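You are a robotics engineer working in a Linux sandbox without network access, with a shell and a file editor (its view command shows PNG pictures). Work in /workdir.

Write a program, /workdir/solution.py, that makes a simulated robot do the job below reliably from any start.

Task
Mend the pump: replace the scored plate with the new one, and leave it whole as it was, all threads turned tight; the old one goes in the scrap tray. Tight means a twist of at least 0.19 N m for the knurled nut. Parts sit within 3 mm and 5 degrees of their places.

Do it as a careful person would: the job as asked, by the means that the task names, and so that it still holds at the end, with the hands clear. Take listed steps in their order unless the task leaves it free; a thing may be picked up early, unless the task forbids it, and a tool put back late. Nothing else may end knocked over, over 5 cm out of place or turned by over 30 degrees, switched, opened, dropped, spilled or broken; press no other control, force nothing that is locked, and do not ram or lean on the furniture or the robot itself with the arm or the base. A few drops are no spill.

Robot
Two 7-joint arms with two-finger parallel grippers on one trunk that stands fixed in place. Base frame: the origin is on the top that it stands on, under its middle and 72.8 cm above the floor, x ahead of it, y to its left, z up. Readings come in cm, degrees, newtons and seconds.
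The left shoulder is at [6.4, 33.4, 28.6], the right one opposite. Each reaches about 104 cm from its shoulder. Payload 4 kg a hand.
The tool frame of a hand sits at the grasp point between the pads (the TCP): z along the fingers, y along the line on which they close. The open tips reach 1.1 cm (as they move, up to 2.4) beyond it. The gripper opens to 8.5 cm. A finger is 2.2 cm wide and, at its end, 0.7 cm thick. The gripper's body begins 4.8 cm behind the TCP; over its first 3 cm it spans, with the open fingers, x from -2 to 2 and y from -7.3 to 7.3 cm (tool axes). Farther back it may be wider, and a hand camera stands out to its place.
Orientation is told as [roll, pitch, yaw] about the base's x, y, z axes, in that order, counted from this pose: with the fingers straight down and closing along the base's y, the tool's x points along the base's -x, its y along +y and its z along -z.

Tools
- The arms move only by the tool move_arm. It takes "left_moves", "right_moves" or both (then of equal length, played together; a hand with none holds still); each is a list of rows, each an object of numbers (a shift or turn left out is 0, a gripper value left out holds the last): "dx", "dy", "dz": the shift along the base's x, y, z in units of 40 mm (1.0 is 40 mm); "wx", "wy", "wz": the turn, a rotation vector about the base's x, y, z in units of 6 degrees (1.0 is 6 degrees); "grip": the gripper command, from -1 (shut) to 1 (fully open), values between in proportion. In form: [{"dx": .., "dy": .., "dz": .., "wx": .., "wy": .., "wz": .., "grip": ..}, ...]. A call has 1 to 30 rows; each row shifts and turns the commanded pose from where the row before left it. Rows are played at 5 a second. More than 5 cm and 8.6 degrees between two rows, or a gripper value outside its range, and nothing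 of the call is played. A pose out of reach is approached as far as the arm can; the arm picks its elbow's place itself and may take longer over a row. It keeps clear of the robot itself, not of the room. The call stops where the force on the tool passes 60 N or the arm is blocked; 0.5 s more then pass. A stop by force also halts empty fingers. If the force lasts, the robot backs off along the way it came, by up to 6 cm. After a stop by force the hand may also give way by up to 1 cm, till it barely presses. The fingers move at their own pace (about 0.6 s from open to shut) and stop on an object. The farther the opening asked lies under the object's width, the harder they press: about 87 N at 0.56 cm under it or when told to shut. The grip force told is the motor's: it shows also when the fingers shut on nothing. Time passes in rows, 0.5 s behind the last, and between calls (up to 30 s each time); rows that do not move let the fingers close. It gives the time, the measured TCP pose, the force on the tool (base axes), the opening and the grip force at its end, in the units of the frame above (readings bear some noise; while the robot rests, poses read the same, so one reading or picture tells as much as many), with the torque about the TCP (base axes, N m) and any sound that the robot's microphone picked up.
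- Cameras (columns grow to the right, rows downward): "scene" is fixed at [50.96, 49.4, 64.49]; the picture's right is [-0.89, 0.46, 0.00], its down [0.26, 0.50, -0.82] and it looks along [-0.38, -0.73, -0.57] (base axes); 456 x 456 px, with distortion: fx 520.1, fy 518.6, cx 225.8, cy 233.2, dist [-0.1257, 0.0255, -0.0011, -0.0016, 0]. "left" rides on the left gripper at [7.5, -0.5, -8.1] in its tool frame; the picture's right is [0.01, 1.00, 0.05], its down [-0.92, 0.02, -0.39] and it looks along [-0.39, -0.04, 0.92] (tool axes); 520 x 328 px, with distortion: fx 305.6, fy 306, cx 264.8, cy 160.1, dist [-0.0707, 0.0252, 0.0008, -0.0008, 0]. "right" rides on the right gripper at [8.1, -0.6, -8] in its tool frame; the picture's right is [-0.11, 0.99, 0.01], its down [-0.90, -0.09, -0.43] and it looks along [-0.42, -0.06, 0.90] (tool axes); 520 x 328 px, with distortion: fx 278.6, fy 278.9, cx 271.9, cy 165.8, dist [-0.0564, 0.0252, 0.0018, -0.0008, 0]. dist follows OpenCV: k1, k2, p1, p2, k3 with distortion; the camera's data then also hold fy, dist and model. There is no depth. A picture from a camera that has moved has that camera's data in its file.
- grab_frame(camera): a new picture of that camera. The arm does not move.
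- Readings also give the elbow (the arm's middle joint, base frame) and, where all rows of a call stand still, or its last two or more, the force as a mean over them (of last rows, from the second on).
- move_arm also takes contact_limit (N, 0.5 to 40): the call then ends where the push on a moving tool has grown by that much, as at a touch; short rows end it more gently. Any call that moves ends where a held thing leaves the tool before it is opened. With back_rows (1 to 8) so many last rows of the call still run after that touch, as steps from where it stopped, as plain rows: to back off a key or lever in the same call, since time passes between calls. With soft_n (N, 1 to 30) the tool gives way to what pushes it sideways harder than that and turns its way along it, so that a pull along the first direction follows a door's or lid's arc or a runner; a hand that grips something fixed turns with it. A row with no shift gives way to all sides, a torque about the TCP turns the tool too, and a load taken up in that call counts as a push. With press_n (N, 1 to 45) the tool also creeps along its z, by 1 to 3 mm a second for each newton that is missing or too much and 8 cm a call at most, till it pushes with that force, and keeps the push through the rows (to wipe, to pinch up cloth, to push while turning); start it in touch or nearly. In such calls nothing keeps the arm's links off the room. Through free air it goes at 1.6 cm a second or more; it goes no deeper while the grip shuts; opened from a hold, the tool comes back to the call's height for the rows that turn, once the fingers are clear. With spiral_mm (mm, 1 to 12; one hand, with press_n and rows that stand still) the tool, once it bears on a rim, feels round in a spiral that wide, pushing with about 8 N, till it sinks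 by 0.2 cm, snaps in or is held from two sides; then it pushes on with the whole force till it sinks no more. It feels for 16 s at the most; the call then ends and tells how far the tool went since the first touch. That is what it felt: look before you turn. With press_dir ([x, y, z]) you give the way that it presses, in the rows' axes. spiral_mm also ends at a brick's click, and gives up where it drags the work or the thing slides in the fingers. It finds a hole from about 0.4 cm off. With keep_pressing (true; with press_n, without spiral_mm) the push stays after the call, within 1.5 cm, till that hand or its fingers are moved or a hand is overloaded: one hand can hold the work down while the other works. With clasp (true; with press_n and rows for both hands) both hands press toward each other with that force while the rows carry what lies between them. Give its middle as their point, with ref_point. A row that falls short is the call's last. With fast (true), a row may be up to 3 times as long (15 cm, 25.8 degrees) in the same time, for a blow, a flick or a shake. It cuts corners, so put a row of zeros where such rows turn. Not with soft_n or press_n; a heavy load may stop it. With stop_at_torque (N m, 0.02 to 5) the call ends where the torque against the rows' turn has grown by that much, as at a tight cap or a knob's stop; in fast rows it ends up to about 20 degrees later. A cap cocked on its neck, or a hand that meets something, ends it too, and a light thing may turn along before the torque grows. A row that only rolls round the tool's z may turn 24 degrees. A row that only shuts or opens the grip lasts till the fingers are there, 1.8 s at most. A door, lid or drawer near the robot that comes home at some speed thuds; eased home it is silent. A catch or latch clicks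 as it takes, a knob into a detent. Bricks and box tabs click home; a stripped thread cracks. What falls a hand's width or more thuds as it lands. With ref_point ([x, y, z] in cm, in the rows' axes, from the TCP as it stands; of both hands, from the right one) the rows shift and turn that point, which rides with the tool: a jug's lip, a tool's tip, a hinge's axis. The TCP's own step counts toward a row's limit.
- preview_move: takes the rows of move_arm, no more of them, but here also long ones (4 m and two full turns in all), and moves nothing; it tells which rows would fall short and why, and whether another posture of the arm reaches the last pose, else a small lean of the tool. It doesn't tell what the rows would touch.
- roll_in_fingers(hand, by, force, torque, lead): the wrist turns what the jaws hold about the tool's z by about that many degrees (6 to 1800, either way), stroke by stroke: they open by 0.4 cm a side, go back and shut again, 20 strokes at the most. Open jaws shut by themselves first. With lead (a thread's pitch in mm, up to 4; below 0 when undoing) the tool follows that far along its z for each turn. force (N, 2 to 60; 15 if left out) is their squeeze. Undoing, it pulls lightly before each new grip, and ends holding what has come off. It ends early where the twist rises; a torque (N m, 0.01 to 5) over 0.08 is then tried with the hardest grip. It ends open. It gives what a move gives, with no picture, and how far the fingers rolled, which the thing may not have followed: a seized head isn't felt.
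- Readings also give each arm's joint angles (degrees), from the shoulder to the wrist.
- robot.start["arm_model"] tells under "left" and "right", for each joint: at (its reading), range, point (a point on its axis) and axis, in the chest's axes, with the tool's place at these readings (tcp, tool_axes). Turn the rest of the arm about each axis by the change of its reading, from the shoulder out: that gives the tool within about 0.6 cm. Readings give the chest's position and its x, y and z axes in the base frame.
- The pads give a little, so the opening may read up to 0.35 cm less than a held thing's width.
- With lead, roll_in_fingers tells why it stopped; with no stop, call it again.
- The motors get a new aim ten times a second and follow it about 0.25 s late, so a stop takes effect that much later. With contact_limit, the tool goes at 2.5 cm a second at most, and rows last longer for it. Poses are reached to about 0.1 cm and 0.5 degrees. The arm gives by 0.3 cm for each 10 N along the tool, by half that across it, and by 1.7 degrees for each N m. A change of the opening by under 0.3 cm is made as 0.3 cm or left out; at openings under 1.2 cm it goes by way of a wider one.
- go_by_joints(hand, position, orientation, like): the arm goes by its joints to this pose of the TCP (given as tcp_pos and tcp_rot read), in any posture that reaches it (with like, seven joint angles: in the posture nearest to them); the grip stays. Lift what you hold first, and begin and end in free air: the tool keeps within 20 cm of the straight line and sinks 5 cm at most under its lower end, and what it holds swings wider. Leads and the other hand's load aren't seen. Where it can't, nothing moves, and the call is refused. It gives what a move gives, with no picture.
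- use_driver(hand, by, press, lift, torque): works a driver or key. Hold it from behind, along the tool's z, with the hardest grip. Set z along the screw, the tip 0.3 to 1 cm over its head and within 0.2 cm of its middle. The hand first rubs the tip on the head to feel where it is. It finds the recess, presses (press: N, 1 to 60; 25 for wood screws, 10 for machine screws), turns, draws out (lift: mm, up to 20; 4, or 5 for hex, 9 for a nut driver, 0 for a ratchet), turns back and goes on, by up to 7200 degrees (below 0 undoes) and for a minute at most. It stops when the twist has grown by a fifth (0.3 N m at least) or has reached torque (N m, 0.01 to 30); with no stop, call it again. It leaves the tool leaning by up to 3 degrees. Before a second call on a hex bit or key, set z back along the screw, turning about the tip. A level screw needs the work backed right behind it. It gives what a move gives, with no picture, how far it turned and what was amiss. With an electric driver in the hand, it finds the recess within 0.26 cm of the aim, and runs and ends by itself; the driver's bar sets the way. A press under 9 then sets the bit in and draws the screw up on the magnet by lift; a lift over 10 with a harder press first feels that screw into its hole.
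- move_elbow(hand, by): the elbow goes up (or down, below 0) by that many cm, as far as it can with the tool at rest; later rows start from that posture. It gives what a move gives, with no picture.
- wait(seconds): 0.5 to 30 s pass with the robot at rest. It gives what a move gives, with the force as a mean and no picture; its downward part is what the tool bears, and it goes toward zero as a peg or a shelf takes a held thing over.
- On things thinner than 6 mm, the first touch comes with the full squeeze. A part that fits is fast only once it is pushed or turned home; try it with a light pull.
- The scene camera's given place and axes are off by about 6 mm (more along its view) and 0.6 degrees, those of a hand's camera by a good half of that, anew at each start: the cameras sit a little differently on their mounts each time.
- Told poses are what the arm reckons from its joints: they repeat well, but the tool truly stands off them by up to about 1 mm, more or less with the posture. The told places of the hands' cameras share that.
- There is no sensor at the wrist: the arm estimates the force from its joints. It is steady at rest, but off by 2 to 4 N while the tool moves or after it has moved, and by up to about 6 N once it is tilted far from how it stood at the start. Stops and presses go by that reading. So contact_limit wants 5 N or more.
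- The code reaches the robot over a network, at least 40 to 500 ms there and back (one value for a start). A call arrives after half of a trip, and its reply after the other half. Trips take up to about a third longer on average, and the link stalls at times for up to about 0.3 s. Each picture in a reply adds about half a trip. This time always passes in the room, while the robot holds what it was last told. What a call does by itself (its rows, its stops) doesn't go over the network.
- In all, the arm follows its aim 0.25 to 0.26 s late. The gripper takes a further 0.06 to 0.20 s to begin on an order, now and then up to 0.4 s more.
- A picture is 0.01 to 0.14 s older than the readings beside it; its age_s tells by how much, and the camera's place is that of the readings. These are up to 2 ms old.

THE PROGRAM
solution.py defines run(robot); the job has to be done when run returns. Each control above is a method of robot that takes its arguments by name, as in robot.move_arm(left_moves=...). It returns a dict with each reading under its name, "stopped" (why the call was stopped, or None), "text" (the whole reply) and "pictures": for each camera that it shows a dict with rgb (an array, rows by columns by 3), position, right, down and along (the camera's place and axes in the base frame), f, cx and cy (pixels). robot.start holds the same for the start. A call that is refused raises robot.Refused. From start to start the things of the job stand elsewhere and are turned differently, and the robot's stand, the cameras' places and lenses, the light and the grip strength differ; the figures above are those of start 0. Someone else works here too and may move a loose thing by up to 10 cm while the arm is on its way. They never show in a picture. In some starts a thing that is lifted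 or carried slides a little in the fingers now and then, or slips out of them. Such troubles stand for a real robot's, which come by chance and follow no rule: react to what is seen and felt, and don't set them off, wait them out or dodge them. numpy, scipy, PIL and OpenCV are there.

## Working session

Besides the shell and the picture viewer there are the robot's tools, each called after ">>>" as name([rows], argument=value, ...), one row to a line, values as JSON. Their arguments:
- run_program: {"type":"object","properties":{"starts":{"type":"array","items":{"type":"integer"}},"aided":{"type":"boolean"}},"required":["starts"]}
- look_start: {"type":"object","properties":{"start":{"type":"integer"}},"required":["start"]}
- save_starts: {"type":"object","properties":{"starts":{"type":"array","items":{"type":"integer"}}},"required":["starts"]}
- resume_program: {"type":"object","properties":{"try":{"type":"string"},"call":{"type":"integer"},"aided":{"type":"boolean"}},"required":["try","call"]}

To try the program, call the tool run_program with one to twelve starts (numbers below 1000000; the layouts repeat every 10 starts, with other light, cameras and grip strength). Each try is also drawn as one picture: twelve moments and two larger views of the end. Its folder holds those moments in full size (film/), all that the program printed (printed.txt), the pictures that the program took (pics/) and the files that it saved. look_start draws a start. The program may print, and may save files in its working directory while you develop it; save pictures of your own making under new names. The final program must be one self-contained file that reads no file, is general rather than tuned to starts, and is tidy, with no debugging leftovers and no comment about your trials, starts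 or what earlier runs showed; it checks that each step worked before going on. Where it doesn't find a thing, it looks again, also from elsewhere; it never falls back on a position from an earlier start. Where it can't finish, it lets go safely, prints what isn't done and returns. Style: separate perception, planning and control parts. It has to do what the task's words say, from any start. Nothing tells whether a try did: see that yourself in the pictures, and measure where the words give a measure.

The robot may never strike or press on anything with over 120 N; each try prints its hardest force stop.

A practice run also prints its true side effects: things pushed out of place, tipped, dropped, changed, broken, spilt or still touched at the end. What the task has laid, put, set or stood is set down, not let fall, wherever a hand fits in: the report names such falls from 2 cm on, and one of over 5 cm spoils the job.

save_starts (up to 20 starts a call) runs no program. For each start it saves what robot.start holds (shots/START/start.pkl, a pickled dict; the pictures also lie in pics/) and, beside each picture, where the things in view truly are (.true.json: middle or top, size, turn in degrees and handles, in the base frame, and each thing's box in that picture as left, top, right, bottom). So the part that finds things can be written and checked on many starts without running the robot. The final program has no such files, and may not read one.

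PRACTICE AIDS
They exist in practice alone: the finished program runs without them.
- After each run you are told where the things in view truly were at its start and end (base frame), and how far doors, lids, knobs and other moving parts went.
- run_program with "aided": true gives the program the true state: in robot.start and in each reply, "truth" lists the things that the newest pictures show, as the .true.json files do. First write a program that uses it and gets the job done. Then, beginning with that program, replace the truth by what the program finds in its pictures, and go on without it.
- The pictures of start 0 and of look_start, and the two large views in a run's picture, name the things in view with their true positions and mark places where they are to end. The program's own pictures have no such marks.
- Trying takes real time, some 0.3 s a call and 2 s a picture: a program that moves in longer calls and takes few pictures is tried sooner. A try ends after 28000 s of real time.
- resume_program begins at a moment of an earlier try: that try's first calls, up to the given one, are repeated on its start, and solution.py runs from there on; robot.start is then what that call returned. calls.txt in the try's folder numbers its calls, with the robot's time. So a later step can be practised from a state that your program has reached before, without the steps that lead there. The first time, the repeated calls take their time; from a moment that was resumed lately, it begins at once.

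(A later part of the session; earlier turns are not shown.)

>>> run_program(starts=[0], aided=true)

```text
start 0: the program ran to its end; ended at 15 s after 17 calls; force stops 0; side effects: none; picture: runs/003_start0/film.png
truly, at the start (base frame, cm): new plate middle [12.1, 4.6, 1.0], turned 94.0 degrees; gear case middle [20.1, -22.9, 4.2], turned 94.0 degrees; idler gear middle [20.0, -21.4, 5.1], turned 112.0 degrees; seal plate middle [20.1, -22.9, 5.3], turned 94.0 degrees; pump cover middle [20.1, -22.9, 6.2], turned 94.0 degrees; shaft coupling middle [20.2, -24.3, 8.4], turned 94.0 degrees; knurled nut middle [20.5, -28.8, 7.7], turned 158.0 degrees; knurled nut middle [19.7, -16.9, 7.7], turned -59.0 degrees; scored plate middle [20.1, -22.9, 3.1], turned 94.0 degrees; scrap tray top [3.7, -57.5, -0.5], turned 59.0 degrees; pump base middle [20.1, -22.9, 3.7], turned 94.0 degrees
truly, at the end (base frame, cm): new plate middle [12.1, 4.6, 1.0], turned 94.0 degrees; gear case middle [20.1, -22.9, 4.2], turned 94.0 degrees; drive gear middle [20.2, -24.3, 6.3], turned 94.0 degrees; idler gear middle [20.0, -21.4, 5.1], turned 112.0 degrees; seal plate middle [20.1, -22.9, 5.3], turned 94.0 degrees; pump cover middle [20.1, -22.9, 6.2], turned 94.0 degrees; shaft coupling middle [20.2, -24.3, 8.4], turned 94.0 degrees; knurled nut middle [20.5, -28.8, 7.7], turned 158.0 degrees; knurled nut middle [19.7, -16.9, 7.7], turned -59.0 degrees; scored plate middle [20.1, -22.9, 3.1], turned 94.0 degrees; pump base middle [20.1, -22.9, 3.7], turned 94.0 degrees; plate rest middle [10.6, 7.6, -0.1], turned 117.0 degrees; pump leaflet middle [-17.8, -22.9, 12.5], turned 88.0 degrees; scrap tray middle [3.7, -57.5, 0.8], turned 59.0 degrees
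 3.3], 'yaw': 94.0, 'tilt': 0, 'foot_top_z': [6.8, 10.1]}, {'name': 'knurled nut', 'centre': [20.5, -28.8, 7.7], 'size': [2.8, 2.8, 1.6], 'yaw': 158.0, 'tilt': 0, 'foot_top_z': [6.9, 8.5]}, {'name': 'knurled nut', 'centre': [19.7, -16.9, 7.7], 'size': [2.8, 2.8, 1.6], 'yaw': -59.0, 'tilt': 0, 'foot_top_z': [6.9, 8.4]}, {'name': 'scored plate', 'centre': [20.1, -22.9, 3.1], 'size': [14.7, 4.9, 0.7], 'yaw': 94.0, 'tilt': 0, 'foot_top_z': [2.7, 3.4]}, {'name': 'scrap tray', 'top': [3.7, -57.5, -0.5], 'size': [19.4, 11.6], 'yaw': 59.0}, {'name': 'pump base', 'centre': [20.1, -22.9, 3.7], 'size': [18.9, 9.9, 9.0], 'yaw': 94.0, 'tilt': 0, 'foot_top_z': [-0.8, 8.2]}, {'name': 'plate rest', 'centre': [10.6, 7.6, -0.1], 'size': [10.4, 5.6, 1.5], 'yaw': 117.0, 'tilt': 0, 'foot_top_z': [-0.9, 0.7]}, {'name': 'pump leaflet', 'centre': [-17.8, -22.9, 12.5], 'size': [42.4, 19.4, 26.8], 'yaw': 88.0, 'tilt': 0, 'foot_top_z': [-0.8, 25.9]}, {'name': 'scrap tray', 'centre': [3.7, -57.5, 0.8], 'size': [20.0, 12.3, 3.3], 'yaw': 59.0, 'tilt': 0, 'foot_top_z': [-0.8, 2.5]}], 'pictures': {}}
go [20, -20, 14] [0, 0, -170] -> [19.95, -21.8, 13.97] [-0.3, 0.0, -116.3] None 12.1 [] 1.22
shot 0.61 ['stopped', 'text', 'taken', 'truth', 'pictures']
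go [24, -22.9, 14] [0, -25, -176] -> [19.92, -21.8, 13.99] [-0.3, 0.0, -116.3] None 13.2 [] 0.51
shot 0.47 ['stopped', 'text', 'taken', 'truth', 'pictures']
go [14, -16, 26] [0, -35, -176] -> [19.9, -21.74, 14.11] [-0.3, -0.2, -116.9] None 14.4 [] 0.52
shot 0.45 ['stopped', 'text', 'taken', 'truth', 'pictures']
shot 0.53 ['stopped', 'text', 'taken', 'truth', 'pictures']
time: 14.4
left_tcp_pos: [19.9, -21.74, 14.11]
left_tcp_rot: [-0.3, -0.2, -116.9]
left_ft_force: [0.0, -0.6, -0.8]
left_moment: [0.17, -0.09, -0.08]
left_grip_width: 8.52
left_gripper_force: 0.0
left_joint angles: [48.2, 86.0, -113.1, 73.1, 92.6, 113.0, 175.3]
left_elbow: [34.99, 2.72, 32.09]
left hand out of reach, approached as far as the arm can: row 1 (row 1: joint 7 at its end (1 is at the shoulder); short by 1.5 cm and 7.0 degrees)
right_tcp_pos: [40.99, -47.85, 30.02]
right_tcp_rot: [0.0, -0.1, 0.0]
right_ft_force: [-0.3, -0.1, 0.3]
right_moment: [0.04, -0.05, 0.02]
right_grip_width: 8.52
right_gripper_force: 0.1
right_joint angles: [17.3, 13.4, 50.9, 97.0, -10.8, 74.6, -144.2]
right_elbow: [16.0, -30.71, 69.4]
left joints allow a turn about the tool's z of: [0.0, -350.0]
chest position: [0.0, 0.0, 28.59]
chest axes: [[1.0, 0.0, 0.0], [0.0, 1.0, 0.0], [0.0, 0.0, 1.0]]
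```

```bash
cd /workdir; ls -R runs/003_start0; cut -c1-700 runs/003_start0/printed.txt; cat runs/003_start0/calls.txt | cut -c1-200
```

```text
runs/003_start0:
calls.txt
film
film.png
pics
printed.txt
shots.pkl
solution.py

runs/003_start0/film:
00_0s.png
01_0s.png
02_6s.png
03_6s.png
04_6s.png
05_12s.png
06_12s.png
07_15s.png
08_15s.png
09_15s.png
10_15s.png
11_15s.png

runs/003_start0/pics:
000_left.json
000_left.png
000_right.json
000_right.png
000_scene.json
000_scene.png
002_left.json
002_left.png
004_left.json
004_left.png
007_left.json
007_left.png
009_left.json
009_left.png
014_left.json
014_left.png
016_left.json
016_left.png
018_left.json
018_left.png
019_scene.json
019_scene.png
/workdir/runs/003_start0 ['.link', 'solution.py', 'printed.txt', 'pics'] 3.13.15 (main, Aug  5 2026, 12:25:43) [GCC 15.3.0] True
['Refused', 'start']
go [24, -22.9, 25] [0, 0, 0] -> [23.94, -22.94, 24.95] [0.1, 0.0, 0.0] None 2.8 [] 1.56
time: 2.8
left_tcp_pos: [23.94, -22.94, 24.95]
left_tcp_rot: [0.1, 0.0, 0.0]
left_ft_force: [0.5, 0.2, -0.5]
left_moment: [-0.03, 0.02, -0.03]
left_grip_width: 8.52
left_gripper_force: 0.0
left_joint angles: [72.9, 41.1, 1.8, 56.9, -1.1, 82.1, 108.5]
left_elbow: [14.6, 6.7, 60.3]
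right_tcp_pos: [40.99, -47.85, 30.02]
right_tcp_rot: [0.0, -0.1, 0.0]
right_ft_force: [-0.2, -0.2, 0.3]
right_moment: [0.04, -0.04, 0.0]
right_grip_width: 8.52
right_gripper_force: 0.0
right_joint angles: [17.3, 13.4, 50.9, 97.0, -10.8, 74.6, -144.2]
right_elbow: [16.0, -30.71, 69.4]
left joints allow a turn about the tool's z of: [80.0, -310.0]
chest position: [0.0, 0.0, 28.59]
chest axes: [[1.0, 0.0, 0.0], [0.0, 1.0, 0.0], [0.0, 0.0, 1.0]]
[{'name': 'new plate', 'centre': [12.1, 4.6, 1.0], 'size': [14.7, 4.9, 0.7], 'yaw': 94.0, 'tilt': 0, 'foot_top_z': [0.7, 1.4]}, {'name': 'gear case', 'centre': [20.1, -22.9, 4.2], 'size': [14.7, 5.2, 1.6], 'yaw': 94.0, 'tilt': 0, 'foot_top_z': [3.4, 5.0]}, {'name': 'idler gear', 'centre': [20.0, -21.4, 5.1], 'size': [3.5, 3.4, 3.3], 'yaw': 112.0, 'tilt': 0, 'foot_top_z': [3.4, 6.7]}, {'name': 'seal plate', 'centre': [20.1, -22.9, 5.3], 'size': [14.7, 5.5, 0.6], 'yaw': 94.0, 'tilt': 0, 'foot_top_z': [5.0, 5.6]}, {'name': 'pump cover', 'centre': [20.1, -22.9, 6.2], 'size': [14.7, 5.8, 1.2], 'yaw': 94.0, 'tilt': 0, 'foot_top_z': [5.6, 6.8]}, {'name': 'shaft coupling', 'centre': [20.2, -24.3, 8.
shot 0.47 ['stopped', 'text', 'taken', 'truth', 'pictures']
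go [24, -22.9, 14] [0, 0, 0] -> [24.06, -22.87, 14.05] [0.0, 0.1, 0.1] None 4.5 [] 0.83
shot 0.52 ['stopped', 'text', 'taken', 'truth', 'pictures']
go [28, -22.9, 12] [0, 0, 0] -> [28.0, -22.92, 11.91] [0.0, -0.1, 0.1] None 6.0 [] 0.67
shot 0.64 ['stopped', 'text', 'taken', 'truth', 'pictures']
go [20, -22.9, 14] [0, 0, -86] -> [19.97, -22.92, 14.05] [0.1, 0.0, -86.3] None 9.2 [] 1.49
shot 0.47 ['stopped', 'text', 'taken', 'truth', 'pictures']
left hand would fall short: row 1 (row 1: the arm would meet the other arm; short by 31.9 cm and 0.0 degrees; no clear posture reaches the last pose from here)
{'stopped': None, 'text': 'right hand would fall short: row 1 (row 1: the arm would meet the other arm; short by 10.2 cm and 0.0 degrees; no clear posture reaches the last pose from here)', 'right hand would fall short': 'row 1 (row 1: the arm would meet the other arm; short by 10.2 cm and 0.0 degrees; no clear posture reaches the last pose from here)', 'truth': [{'name': 'new plate', 'centre': [12.1, 4.6, 1.0], 'size': [14.7, 4.9, 0.7], 'yaw': 94.0, 'tilt': 0, 'foot_top_z': [0.7, 1.4]}, {'name': 'gear case', 'centre': [20.1, -22.9, 4.2], 'size': [14.7, 5.2, 1.6], 'yaw': 94.0, 'tilt': 0, 'foot_top_z': [3.4, 5.0]}, {'name': 'drive gear', 'centre': [20.2, -24.3, 6.3], 'size': [3.5, 3.4, 5.8], 
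go [20, -20, 14] [0, 0, -170] -> [19.95, -21.8, 13.97] [-0.3, 0.0, -116.3] None 12.1 [] 1.22
shot 0.61 ['stopped', 'text', 'taken', 'truth', 'pictures']
go [24, -22.9, 14] [0, -25, -176] -> [19.92, -21.8, 13.99] [-0.3, 0.0, -116.3] None 13.2 [] 0.51
shot 0.47 ['stopped', 'text', 'taken', 'truth', 'pictures']
go [14, -16, 26] [0, -35, -176] -> [19.9, -21.74, 14.11] [-0.3, -0.2, -116.9] None 14.4 [] 0.52
shot 0.45 ['stopped', 'text', 'taken', 'truth', 'pictures']
shot 0.53 ['stopped', 'text', 'taken', 'truth', 'pictures']
time: 14.4
left_tcp_pos: [19.9, -21.74, 14.11]
left_tcp_rot: [-0.3, -0.2, -116.9]
left_ft_force: [0.0, -0.6, -0.8]
left_moment: [0.17, -0.09, -0.08]
left_grip_width: 8.52
left_gripper_force: 0.0
left_joint angles: [48.2, 86.0, -113.1, 73.1, 92.6, 113.0, 175.3]
left_elbow: [34.99, 2.72, 32.09]
left hand out of reach, approached as far as the arm can: row 1 (row 1: joint 7 at its end (1 is at the shoulder); short by 1.5 cm and 7.0 degrees)
right_tcp_pos: [40.99, -47.85, 30.02]
right_tcp_rot: [0.0, -0.1, 0.0]
right_ft_force: [-0.3, -0.1, 0.3]
right_moment: [0.04, -0.05, 0.02]
right_grip_width: 8.52
right_gripper_force: 0.1
right_joint angles: [17.3, 13.4, 50.9, 97.0, -10.8, 74.6, -144.2]
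right_elbow: [16.0, -30.71, 69.4]
left joints allow a turn about the tool's z of: [0.0, -350.0]
chest position: [0.0, 0.0, 28.59]
chest axes: [[1.0, 0.0, 0.0], [0.0, 1.0, 0.0], [0.0, 0.0, 1.0]]
1 2.8 s move_arm
2 3.0 s grab_frame
3 4.5 s move_arm
4 4.7 s grab_frame
5 6.0 s move_arm
6 6.2 s grab_frame
7 9.2 s move_arm
8 9.3 s grab_frame
9 9.6 s preview_move
10 9.8 s preview_move
11 12.1 s move_arm
12 12.3 s grab_frame
13 13.2 s move_arm
14 13.4 s grab_frame
15 14.4 s move_arm
16 14.5 s grab_frame
17 14.8 s grab_frame
```

View /workdir/runs/003_start0/film.png

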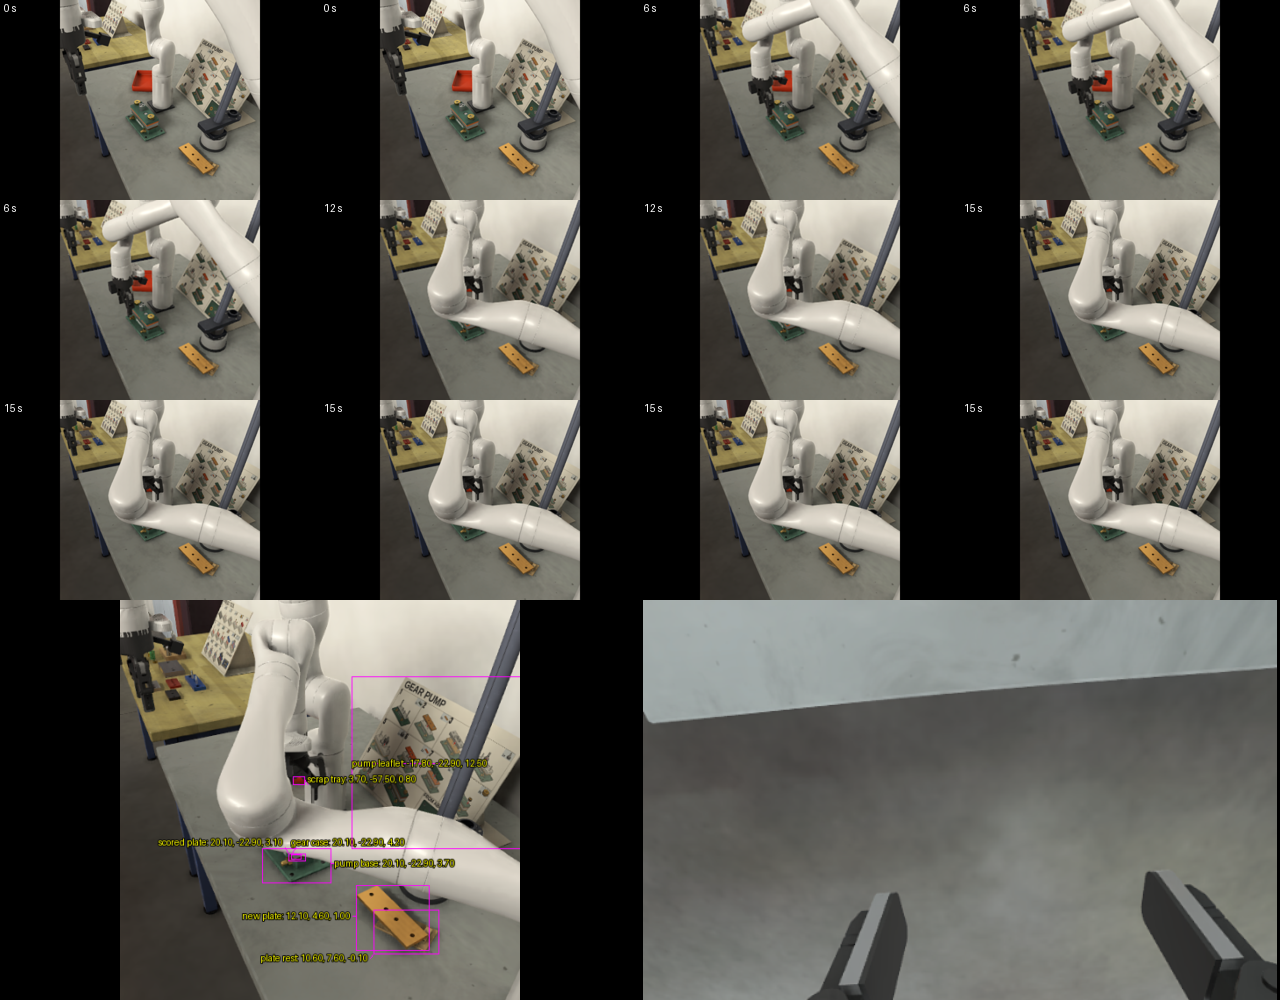

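```bash
cd /workdir; cat > dev/mont.py <<'EOF'
#!/usr/bin/env python3
"""mont.py out cols scale files..."""
import sys,cv2,numpy as np,os
out=sys.argv[1]; cols=int(sys.argv[2]); sc=float(sys.argv[3]); fs=sys.argv[4:]
ims=[]
for f in fs:
    im=cv2.imread(f); im=cv2.resize(im,None,fx=sc,fy=sc,interpolation=cv2.INTER_CUBIC if sc>1 else cv2.INTER_AREA)
    p=f.split('/'); cv2.putText(im,(p[-3][-8:]+' ' if len(p)>2 else '')+p[-1][:-4],(3,14),0,0.5,(0,255,255),1); ims.append(im)
H=max(i.shape[0] for i in ims); W=max(i.shape[1] for i in ims)
rows=(len(ims)+cols-1)//cols; M=np.zeros((rows*H,cols*W,3),np.uint8)
for k,im in enumerate(ims):
    r,c=divmod(k,cols); M[r*H:r*H+im.shape[0],c*W:c*W+im.shape[1]]=im
cv2.imwrite(out,M)
EOF
chmod +x dev/mont.py; dev/mont.py dev/a.png 2 1.6 runs/003_start0/pics/00{2,4,7,9}_left.png
```

```text
(no output)
```

View /workdir/dev/a.png

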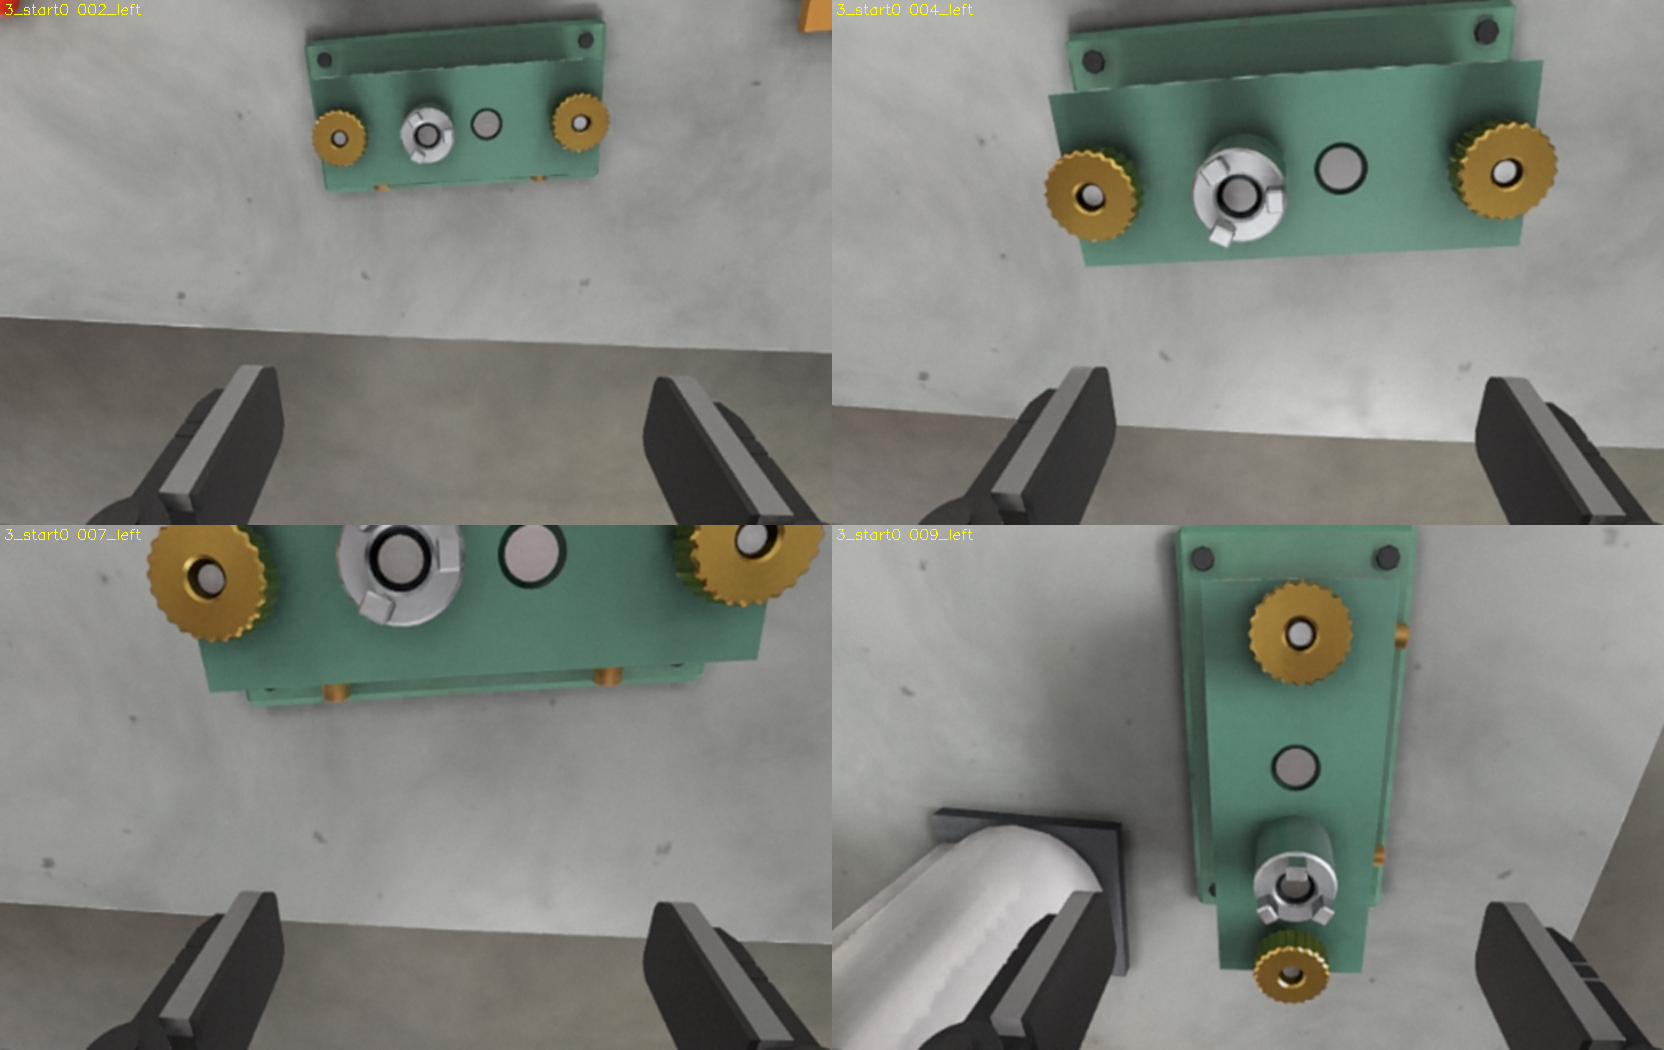

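```bash
cd /workdir; cat > dev/xl.py <<'EOF'
import numpy as np, os, time, pickle, sys, json
from scipy.spatial.transform import Rotation as Rot
np.set_printoptions(precision=2,suppress=True)
R0=np.diag([-1.,1,-1])
def Rof(rpy): return Rot.from_euler('xyz',rpy,degrees=True).as_matrix()@R0
def tip(w): return 1.1+(np.sqrt(5.71**2-(3.76-(8.5-w)/2)**2)-4.30)*1.3/1.41
KNOWN=('tcp_pos','tcp_rot','ft_force','moment','grip_width','gripper_force','joint angles','elbow')
class X:
    def __init__(s,robot,h):
        s.robot=robot; s.h=h; s.r=robot.start; s.truth={}; s.log=[]
        if h+'_tcp_pos' not in s.r: s.r=robot.wait(seconds=0.5)
        s.upd(robot.start)
    def upd(s,r):
        n=0
        for t in r.get('truth',[]) or []:
            k=t['name']
            if k=='knurled nut': k+=str(n); n+=1
            if 'centre' in t: s.truth[k]=t
    def show(s,tag,r):
        h=s.h; s.r=r
        extra={k:v for k,v in r.items() if not k.endswith(KNOWN) and k not in('text','truth','pictures','time','stopped','chest position','chest axes') and 'joints allow' not in k}
        print(f"{r['time']:.1f}",tag,r[h+'_tcp_pos'],r[h+'_tcp_rot'],'F',r[h+'_ft_force'],'M',r[h+'_moment'],'w',r[h+'_grip_width'],r[h+'_gripper_force'],r['stopped'] or '',extra or '')
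        return r
    @property
    def p(s): return np.array(s.r[s.h+'_tcp_pos'])
    @property
    def rpy(s): return np.array(s.r[s.h+'_tcp_rot'])
    @property
    def q(s): return np.array(s.r[s.h+'_joint angles'])
    def rel(s,d,w=(0,0,0),width=None,step=3,tag='rel',still=1,**kw):
        d=np.array(d,float); w=np.array(w,float)
        n=int(max(1,np.ceil(np.linalg.norm(d)/step),np.ceil(np.linalg.norm(w)/8)))
        row=dict(dx=d[0]/n/4,dy=d[1]/n/4,dz=d[2]/n/4,wx=w[0]/n/6,wy=w[1]/n/6,wz=w[2]/n/6)
        if width is not None: row['grip']=width/4.25-1
        rows=[row]*n+[dict(dx=0)]*still
        while rows:
            r=s.robot.move_arm(**{s.h+'_moves':rows[:30]},**kw); rows=rows[30:]
            if r['stopped']: break
        return s.show(tag,r)
    def go(s,p,rpy=None,width=None,turn=None,**kw):
        if rpy is None: w=np.zeros(3)
        else:
            if np.isscalar(rpy): rpy=[0,0,rpy]
            w=Rot.from_matrix(Rof(rpy)@Rof(s.rpy).T).as_rotvec(degrees=True)
        if turn is not None: w=np.array([0,0,turn])
        return s.rel(np.array(p)-s.p,w,width,tag=f'go {np.array(p)}',**kw)
    def grip(s,w): return s.rel([0,0,0],width=w,tag=f'grip {w}')
    def call(s,name,**kw): return s.show(name+str(kw),getattr(s.robot,name)(**kw))
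    def shot(s,c=None,names=()):
        r=s.robot.grab_frame(camera=c or s.h); s.upd(r)
        f=sorted(x for x in os.listdir('pics') if x.endswith('png'))[-1]
        json.dump(r.get('truth'),open('pics/'+f[:-4]+'.true.json','w'))
        print('shot',f,[(t['name'],t['centre'],t['yaw'],t['tilt']) for t in r.get('truth',[]) if t['name'] in names])
        return r
EOF
cat > solution.py <<'EOF'
import sys; sys.path.insert(0,'/workdir/dev')
from xl import *
def run(robot):
    x=X(robot,'left')
    x.go([26,-12,22],turn=90)
    x.go([26,-5,8],94,width=5)
    print(x.q)
    x.rel([0,0,-9],contact_limit=6,step=0.5); x.call('wait',seconds=0.5)
    x.rel([0,0,1]); x.rel([0,0,-2],contact_limit=6,step=0.1); x.call('wait',seconds=0.5)
    for w in (8.5,7,2.8,0):
        x.rel([0,0,2]); x.grip(w); x.go([26,-5,-0.8+tip(w)+0.6],94); x.rel([0,0,-2],contact_limit=6,step=0.1)
    x.go([22,-14,16],94,width=4.5); x.shot()
    x.go([20.2,-24.3,14],94); x.shot()
    x.go([20.2,-24.3,9.8],94); x.shot()
    x.grip(2.3); x.shot()
    x.rel([0,0,0.5],step=0.2); x.rel([0,0,1],step=0.3); x.rel([0,0,3],step=1); x.shot(names=['shaft coupling','drive gear'])
    x.go([28,-8,14],94); x.go([28,-8,2.8],94); x.rel([0,0,-1.5],contact_limit=6,step=0.1); x.grip(4.5); x.shot(names=['shaft coupling']); x.rel([0,0,5]); x.shot()
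    x.go([28,-8,14],94); x.go([19.7,-16.9,14],94); x.shot()
    x.go([19.7,-16.9,9.6],94); x.shot()
    x.call('roll_in_fingers',hand='left',by=-360,lead=-2,torque=1.0); x.shot(names=['knurled nut'])
    print(x.r['text'])
EOF
```

```text
(no output)
```

>>> run_program(starts=[0], aided=true)

```text
start 0: the program ran to its end; ended at 108 s after 49 calls; force stops 0; side effects: the hand isn't clear of gp cover; picture: runs/004_start0/film.png
truly, at the start (base frame, cm): new plate middle [12.1, 4.6, 1.0], turned 94.0 degrees; gear case middle [20.1, -22.9, 4.2], turned 94.0 degrees; idler gear middle [20.0, -21.4, 5.1], turned 112.0 degrees; seal plate middle [20.1, -22.9, 5.3], turned 94.0 degrees; pump cover middle [20.1, -22.9, 6.2], turned 94.0 degrees; shaft coupling middle [20.2, -24.3, 8.4], turned 94.0 degrees; knurled nut middle [20.5, -28.8, 7.7], turned 158.0 degrees; knurled nut middle [19.7, -16.9, 7.7], turned -59.0 degrees; scored plate middle [20.1, -22.9, 3.1], turned 94.0 degrees; scrap tray top [3.7, -57.5, -0.5], turned 59.0 degrees; pump base middle [20.1, -22.9, 3.7], turned 94.0 degrees
truly, at the end (base frame, cm): new plate middle [12.1, 4.6, 1.0], turned 94.0 degrees; gear case middle [20.1, -22.8, 4.2], turned 94.0 degrees; drive gear middle [20.2, -24.3, 6.3], turned 94.0 degrees; idler gear middle [20.0, -21.4, 5.1], turned 112.0 degrees; seal plate middle [20.1, -22.8, 5.3], turned 94.0 degrees; pump cover middle [20.1, -22.8, 6.2], turned 94.0 degrees; shaft coupling middle [28.0, -8.1, 0.8], turned 94.0 degrees; knurled nut middle [19.7, -16.9, 7.8], turned -59.0 degrees; scored plate middle [20.1, -22.8, 3.1], turned 94.0 degrees; pump base middle [20.1, -22.8, 3.7], turned 94.0 degrees; plate rest middle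 [10.6, 7.6, -0.1], turned 117.0 degrees; pump leaflet middle [-17.8, -22.9, 12.5], turned 88.0 degrees; scrap tray middle [3.7, -57.5, 0.8], turned 59.0 degrees
 [28.  -8.   2.8] [28.01, -8.04, 2.81] [0.3, 0.1, 93.8] F [0.3, 0.2, -0.6] M [0.0, -0.14, -0.07] w 2.56 22.8  
59.8 rel [27.98, -8.07, 2.16] [0.2, 0.1, 93.8] F [0.6, -0.4, 1.2] M [0.15, -0.1, 0.09] w 2.56 23.7 stopped in row 10 (left hand): the force on the tool changed by as much as was asked; the commanded pose now lies on the row's line, as far along as the tool got {'stopped in row 10 (left hand)': "the force on the tool changed by as much as was asked; the commanded pose now lies on the row's line, as far along as the tool got"}
61.0 grip 4.5 [27.98, -8.08, 2.15] [0.3, 0.1, 93.8] F [0.8, -0.7, 0.9] M [0.15, -0.11, 0.08] w 4.49 0.1  {'left_mean force': [0.76, -0.58, 0.93], 'right_mean force': [-0.43, 0.07, 0.27]}
shot 050_left.png [('shaft coupling', [28.0, -8.1, 0.8], 94.0, 0)]
62.6 rel [28.06, -8.07, 7.18] [0.2, 0.1, 93.8] F [0.7, 0.2, -1.6] M [0.02, -0.04, 0.01] w 4.49 0.0  
shot 053_left.png []
64.3 go [28 -8 14] [27.95, -7.96, 14.03] [0.0, 0.1, 94.2] F [0.3, 0.8, -2.5] M [-0.03, 0.08, -0.02] w 4.49 0.1  
66.2 go [ 19.7 -16.9  14. ] [19.67, -16.9, 13.88] [0.0, 0.0, 94.2] F [0.5, 0.7, -0.3] M [-0.15, 0.11, -0.02] w 4.49 0.0  
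shot 056_left.png []
67.7 go [ 19.7 -16.9   9.6] [19.74, -16.92, 9.61] [0.0, -0.2, 93.7] F [-0.5, -0.5, 1.4] M [0.07, -0.16, 0.12] w 4.49 0.1  
shot 059_left.png []
107.6 roll_in_fingers{'hand': 'left', 'by': -360, 'lead': -2, 'torque': 1.0} [19.67, -16.91, 9.83] [-0.5, -0.3, 93.9] F [-0.5, 0.7, -0.1] M [0.02, -0.1, -0.03] w 4.04 0.1  {'left_mean force': [-0.64, 0.63, 0.02], 'right_mean force': [-0.43, 0.11, 0.26], 'fingers rolled': -360.0, 'strokes': 4}
shot 062_left.png [('knurled nut', [20.5, -28.8, 7.7], 158.0, 0), ('knurled nut', [19.7, -16.9, 7.8], -59.0, 0)]
time: 107.6
left_tcp_pos: [19.67, -16.91, 9.83]
left_tcp_rot: [-0.5, -0.3, 93.9]
left_ft_force: [-0.5, 0.7, -0.1]
left_mean force: [-0.64, 0.63, 0.02]
left_moment: [0.02, -0.1, -0.03]
left_grip_width: 4.04
left_gripper_force: 0.1
left_joint angles: [75.0, 40.6, 0.2, 88.3, 0.5, 51.3, 11.0]
left_elbow: [13.61, 6.7, 60.5]
right_tcp_pos: [40.99, -47.85, 30.02]
right_tcp_rot: [0.0, -0.1, 0.0]
right_ft_force: [-0.5, 0.2, 0.3]
right_mean force: [-0.43, 0.11, 0.26]
right_moment: [-0.03, -0.07, 0.01]
right_grip_width: 8.52
right_gripper_force: 0.0
right_joint angles: [17.3, 13.4, 50.9, 97.0, -10.8, 74.6, -144.2]
right_elbow: [16.0, -30.71, 69.4]
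chest position: [0.0, 0.0, 28.59]
chest axes: [[1.0, 0.0, 0.0], [0.0, 1.0, 0.0], [0.0, 0.0, 1.0]]
fingers rolled: -360.0
strokes: 4
```

```bash
cd /workdir; cut -c1-260 runs/004_start0/printed.txt | head -52;  dev/mont.py dev/a.png 3 1.1 $(ls runs/004_start0/pics/*_left.png | tail -n +2)
```

```text
3.2 go [ 26 -12  22] [25.95, -11.93, 21.91] [0.2, 0.1, 90.2] F [2.1, -1.7, -1.1] M [0.32, 0.26, 0.09] w 8.52 0.0  
5.3 go [26 -5  8] [26.07, -4.94, 8.03] [-0.4, 0.1, 93.7] F [1.1, -0.4, -0.3] M [0.2, 0.18, -0.02] w 5.04 0.2  
[ 74.5  34.2  17.7 108.5 -15.1  39.4  38.4]
9.1 rel [26.06, -4.98, 1.25] [-0.3, 0.0, 93.7] F [0.1, -0.4, 0.6] M [0.12, -0.26, -0.11] w 5.04 0.0 stopped in row 16 (left hand): the force on the tool changed by as much as was asked; the commanded pose now lies on the row's line, as far along as the tool go
10.3 wait{'seconds': 0.5} [26.04, -4.99, 1.25] [-0.4, 0.0, 93.6] F [-0.3, -0.6, 0.1] M [0.11, -0.26, -0.1] w 5.04 0.1  {'left_mean force': [-0.18, -0.55, 0.22], 'right_mean force': [-0.26, -0.1, 0.23]}
11.3 rel [26.01, -4.94, 2.28] [-0.4, 0.1, 93.6] F [0.4, 0.3, -3.6] M [0.03, -0.11, -0.16] w 5.04 0.1  
14.3 rel [26.05, -4.95, 1.29] [-0.4, 0.0, 93.7] F [0.2, -0.3, 1.4] M [0.07, -0.11, -0.05] w 5.04 0.0 stopped in row 12 (left hand): the force on the tool changed by as much as was asked; the commanded pose now lies on the row's line, as far along as the tool g
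15.5 wait{'seconds': 0.5} [26.05, -4.95, 1.29] [-0.4, 0.1, 93.7] F [0.2, -0.3, 1.1] M [0.09, -0.1, -0.04] w 5.04 0.1  {'left_mean force': [0.17, -0.3, 1.2], 'right_mean force': [-0.26, -0.05, 0.27]}
16.6 rel [26.04, -4.98, 3.25] [-0.4, 0.1, 93.7] F [1.3, -1.4, -2.4] M [0.24, 0.06, -0.05] w 5.04 0.1  
18.1 grip 8.5 [26.03, -5.0, 3.25] [-0.4, 0.1, 93.6] F [1.4, -1.3, -2.5] M [0.24, 0.08, -0.05] w 8.52 0.0  {'left_mean force': [1.31, -1.35, -2.42], 'right_mean force': [-0.32, -0.04, 0.27]}
19.1 go [26.  -5.   0.9] [26.03, -5.02, 0.88] [0.0, -0.2, 94.1] F [-0.3, 1.0, -0.2] M [-0.08, -0.2, 0.14] w 8.52 0.1  
21.9 rel [26.01, -4.99, 0.25] [0.0, -0.2, 94.1] F [0.4, 0.5, -1.0] M [-0.01, -0.11, 0.11] w 8.52 0.6 stopped in row 11 (left hand): the force on the tool changed by as much as was asked; the commanded pose now lies on the row's line, as far along as the tool g
23.1 rel [26.01, -4.94, 2.25] [0.0, -0.2, 94.1] F [0.8, -1.0, -1.8] M [0.12, 0.01, 0.01] w 8.52 0.0  
24.6 grip 7 [26.01, -4.94, 2.22] [0.0, -0.2, 94.1] F [0.7, -1.0, -1.9] M [0.12, -0.01, 0.0] w 7.03 0.0  {'left_mean force': [0.71, -0.96, -1.93], 'right_mean force': [-0.37, -0.04, 0.26]}
25.6 go [26.   -5.    1.41] [25.97, -5.0, 1.44] [0.3, 0.2, 94.1] F [1.2, -1.6, -0.5] M [0.28, 0.11, 0.05] w 7.03 0.2  
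28.3 rel [26.06, -5.05, 0.81] [0.2, 0.2, 94.1] F [1.5, -0.5, 0.4] M [0.11, 0.16, 0.06] w 7.03 0.0 stopped in row 10 (left hand): the force on the tool changed by as much as was asked; the commanded pose now lies on the row's line, as far along as the tool got 
29.5 rel [25.98, -4.99, 2.8] [0.3, 0.3, 94.1] F [-1.5, -0.6, -1.8] M [0.13, -0.31, -0.02] w 7.03 0.0  
31.0 grip 2.8 [25.98, -4.99, 2.77] [0.3, 0.2, 94.1] F [-1.5, -0.6, -1.8] M [0.12, -0.32, -0.02] w 2.83 0.1  {'left_mean force': [-1.51, -0.61, -1.78], 'right_mean force': [-0.35, -0.02, 0.21]}
32.1 go [26.   -5.    2.13] [26.01, -5.05, 2.17] [0.0, -0.2, 94.1] F [-0.4, -0.4, 0.3] M [0.07, -0.21, -0.02] w 2.83 0.2  
34.9 rel [26.02, -5.07, 1.54] [0.0, -0.2, 94.1] F [0.1, -0.6, -0.3] M [0.25, -0.13, -0.1] w 2.83 0.1 stopped in row 10 (left hand): the force on the tool changed by as much as was asked; the commanded pose now lies on the row's line, as far along as the tool g
35.9 rel [25.98, -5.02, 3.5] [0.0, -0.2, 94.1] F [0.7, -0.5, -1.8] M [0.26, -0.02, -0.08] w 2.83 0.0  
37.2 grip 0 [25.98, -5.01, 3.48] [0.0, -0.2, 94.1] F [0.6, -0.4, -1.8] M [0.26, -0.04, -0.08] w 0.0 64.1  {'left_mean force': [0.6, -0.4, -1.74], 'right_mean force': [-0.28, 0.01, 0.24]}
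38.2 go [26.   -5.    2.18] [26.04, -5.08, 2.22] [0.0, -0.2, 94.1] F [-0.6, -1.7, -0.4] M [0.33, -0.21, -0.01] w 0.0 64.3  
40.7 rel [26.05, -5.09, 1.56] [0.0, -0.2, 94.1] F [0.6, 0.3, 0.6] M [-0.08, 0.01, 0.02] w 0.0 63.5 stopped in row 9 (left hand): the force on the tool changed by as much as was asked; the commanded pose now lies on the row's line, as far along as the tool got 
42.9 go [ 22 -14  16] [21.96, -14.02, 16.05] [-0.2, 0.3, 93.8] F [1.1, -1.0, -0.5] M [0.02, 0.1, -0.04] w 4.56 0.1  
shot 032_left.png []
44.8 go [ 20.2 -24.3  14. ] [20.17, -24.29, 13.94] [0.2, -0.2, 93.9] F [0.1, 0.6, -0.7] M [-0.06, -0.14, 0.08] w 4.56 0.1  
shot 034_left.png []
46.3 go [ 20.2 -24.3   9.8] [20.18, -24.29, 9.78] [-0.2, 0.2, 93.8] F [2.4, 0.3, 0.4] M [-0.01, 0.23, 0.15] w 4.56 0.0  
shot 037_left.png []
47.9 grip 2.3 [20.2, -24.29, 9.8] [-0.2, 0.2, 93.9] F [2.7, 0.4, 0.5] M [-0.01, 0.25, 0.14] w 2.56 22.9  {'left_mean force': [2.52, 0.45, 0.46], 'right_mean force': [-0.34, 0.03, 0.3]}
shot 039_left.png []
49.7 rel [20.26, -24.29, 10.36] [-0.2, 0.2, 93.9] F [0.5, 0.1, -2.4] M [-0.01, 0.01, 0.07] w 2.56 23.9  
51.4 rel [20.26, -24.28, 11.36] [-0.2, 0.2, 93.9] F [0.5, 0.0, -2.5] M [-0.11, 0.15, 0.01] w 2.56 23.7  
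52.8 rel [20.19, -24.29, 14.34] [-0.2, 0.2, 93.8] F [0.2, -0.3, -1.5] M [0.02, 0.04, -0.08] w 2.56 23.5  
shot 044_left.png [('drive gear', [20.2, -24.3, 6.3], 94.0, 0), ('shaft coupling', [20.2, -24.3, 13.0], 94.0, 0)]
55.4 go [28 -8 14] [28.05, -7.93, 13.98] [0.0, -0.2, 94.3] F [0.7, -2.1, -1.2] M [0.43, -0.01, -0.07] w 2.56 23.5  
57.0 go [28.  -8.   2.8] [28.01, -8.04, 2.81] [0.3, 0.1, 93.8] F [0.3, 0.2, -0.6] M [0.0, -0.14, -0.07] w 2.56 22.8  
59.8 rel [27.98, -8.07, 2.16] [0.2, 0.1, 93.8] F [0.6, -0.4, 1.2] M [0.15, -0.1, 0.09] w 2.56 23.7 stopped in row 10 (left hand): the force on the tool changed by as much as was asked; the commanded pose now lies on the row's line, as far along as the tool got
61.0 grip 4.5 [27.98, -8.08, 2.15] [0.3, 0.1, 93.8] F [0.8, -0.7, 0.9] M [0.15, -0.11, 0.08] w 4.49 0.1  {'left_mean force': [0.76, -0.58, 0.93], 'right_mean force': [-0.43, 0.07, 0.27]}
shot 050_left.png [('shaft coupling', [28.0, -8.1, 0.8], 94.0, 0)]
62.6 rel [28.06, -8.07, 7.18] [0.2, 0.1, 93.8] F [0.7, 0.2, -1.6] M [0.02, -0.04, 0.01] w 4.49 0.0  
shot 053_left.png []
64.3 go [28 -8 14] [27.95, -7.96, 14.03] [0.0, 0.1, 94.2] F [0.3, 0.8, -2.5] M [-0.03, 0.08, -0.02] w 4.49 0.1  
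66.2 go [ 19.7 -16.9  14. ] [19.67, -16.9, 13.88] [0.0, 0.0, 94.2] F [0.5, 0.7, -0.3] M [-0.15, 0.11, -0.02] w 4.49 0.0  
shot 056_left.png []
67.7 go [ 19.7 -16.9   9.6] [19.74, -16.92, 9.61] [0.0, -0.2, 93.7] F [-0.5, -0.5, 1.4] M [0.07, -0.16, 0.12] w 4.49 0.1  
shot 059_left.png []
107.6 roll_in_fingers{'hand': 'left', 'by': -360, 'lead': -2, 'torque': 1.0} [19.67, -16.91, 9.83] [-0.5, -0.3, 93.9] F [-0.5, 0.7, -0.1] M [0.02, -0.1, -0.03] w 4.04 0.1  {'left_mean force': [-0.64, 0.63, 0.02], 'right_mean force': [-0.43, 0.11, 0.26], 'finge
shot 062_left.png [('knurled nut', [20.5, -28.8, 7.7], 158.0, 0), ('knurled nut', [19.7, -16.9, 7.8], -59.0, 0)]
time: 107.6
left_tcp_pos: [19.67, -16.91, 9.83]
```

View /workdir/dev/a.png

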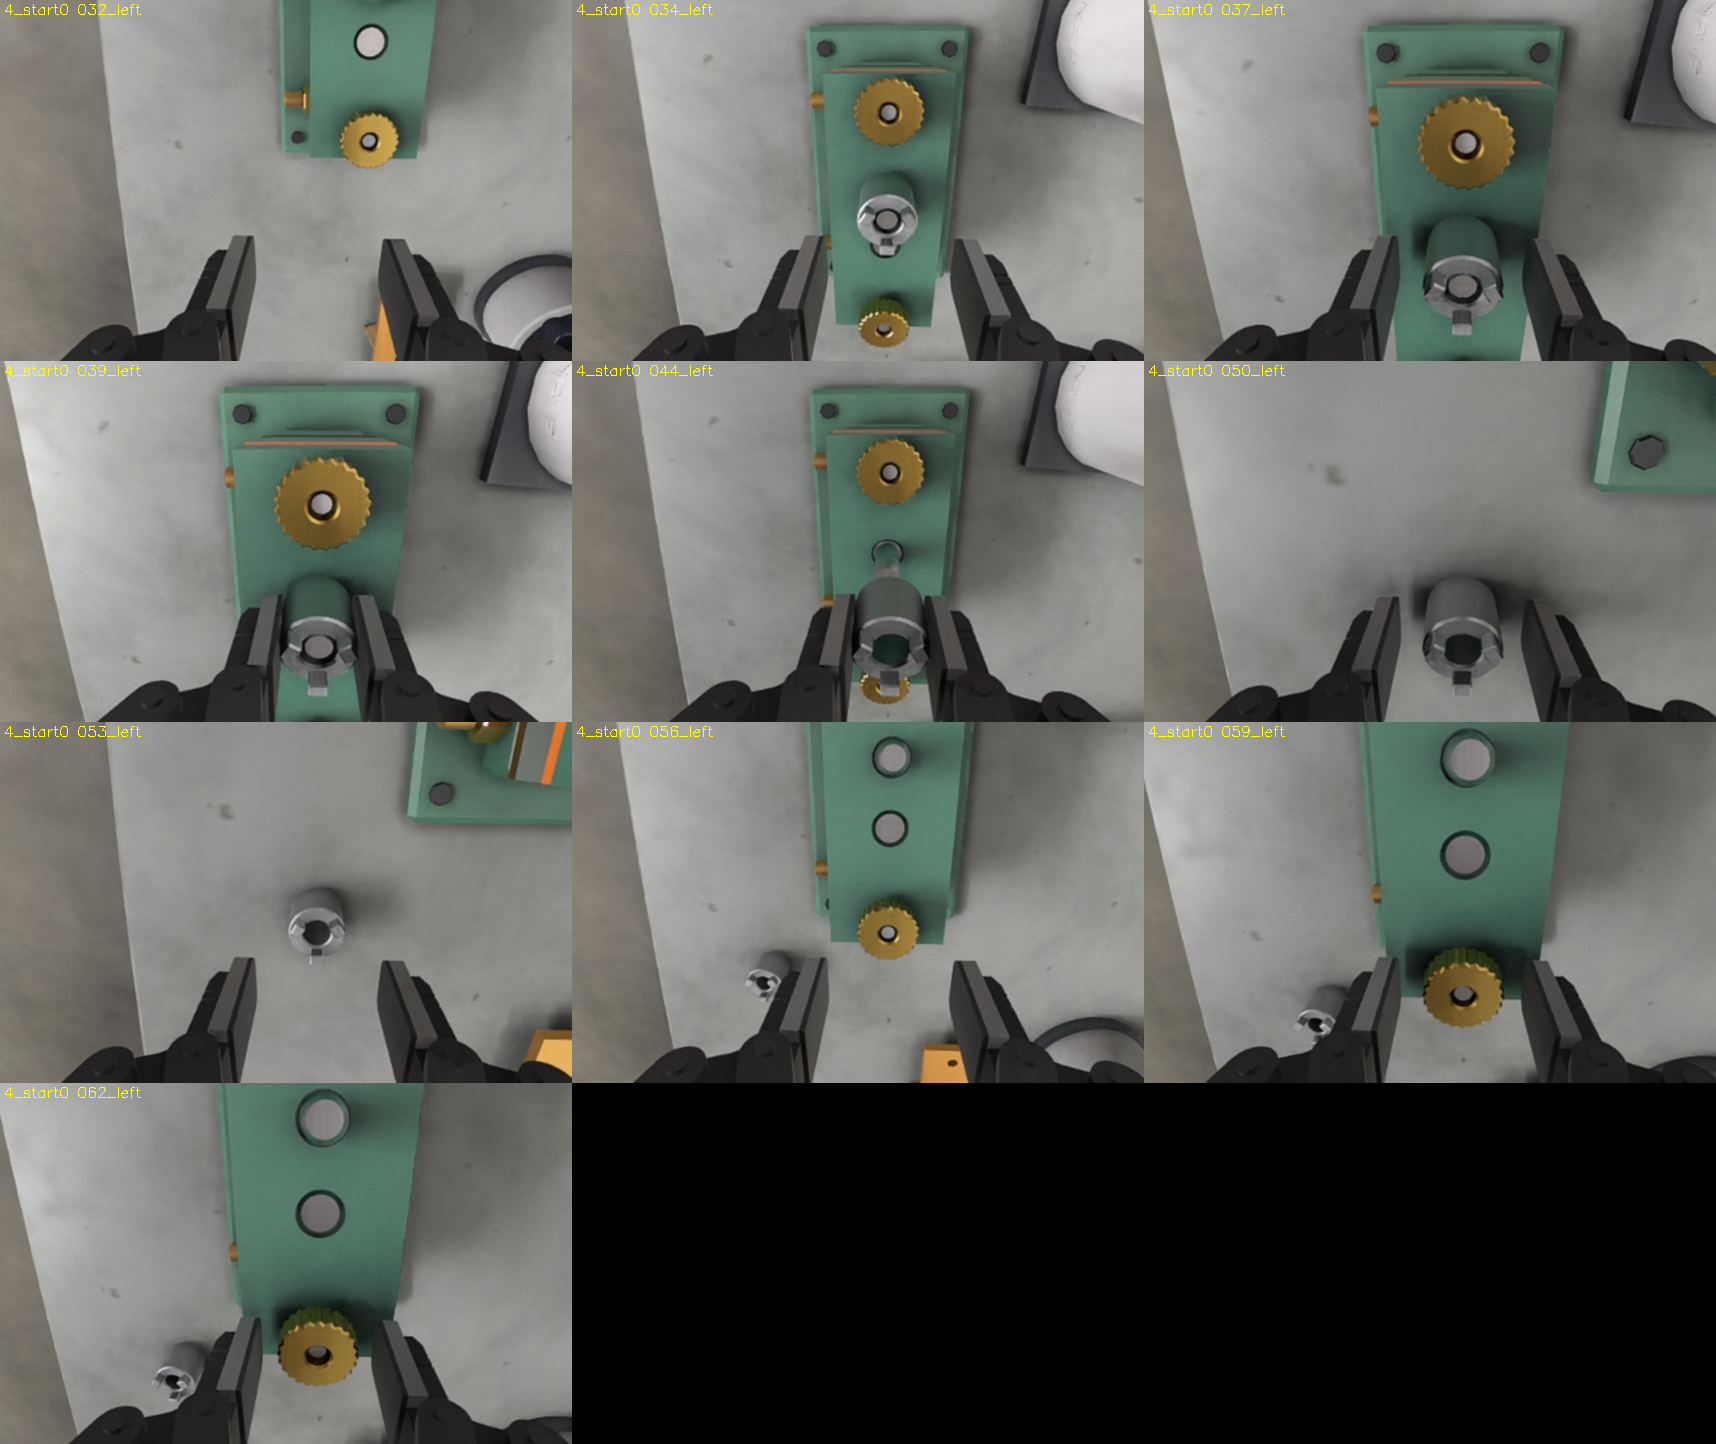

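```bash
cd /workdir; cat >> dev/xl.py <<'EOF'
    def roll(s,deg,dz=0,step=22,**kw):
        n=int(np.ceil(abs(deg)/step))
        rows=[dict(wz=deg/n/6,dz=dz/n/4)]*n+[dict(dx=0)]
        return s.show(f'roll {deg}',s.robot.move_arm(**{s.h+'_moves':rows},**kw))
EOF
sed -i "s/r\['stopped'\] or '',extra or '')/(r['stopped'] or '')[:90],{k:v for k,v in extra.items() if 'mean force' not in k and not k.startswith('stopped')} or '')/" dev/xl.py
cat > solution.py <<'EOF'
import sys; sys.path.insert(0,'/workdir/dev')
from xl import *
def run(robot):
    x=X(robot,'left')
    x.roll(-90)
    for k in range(16):
        x.grip(2.45)
        try: x.roll(180,dz=0.075)
        except robot.Refused as e:
            print('refused',e); x.roll(180,dz=0.075,fast=True)
        x.rel([0,0,0.25],still=2); f=x.r['left_ft_force'][2]
        x.shot(names=['knurled nut'])
        if f>-4: break
        x.rel([0,0,-0.25]); x.grip(3.8); x.roll(-180)
    x.rel([0,0,2],contact_limit=8,step=0.2); x.shot(names=['knurled nut'])
EOF
```

```text
(no output)
```

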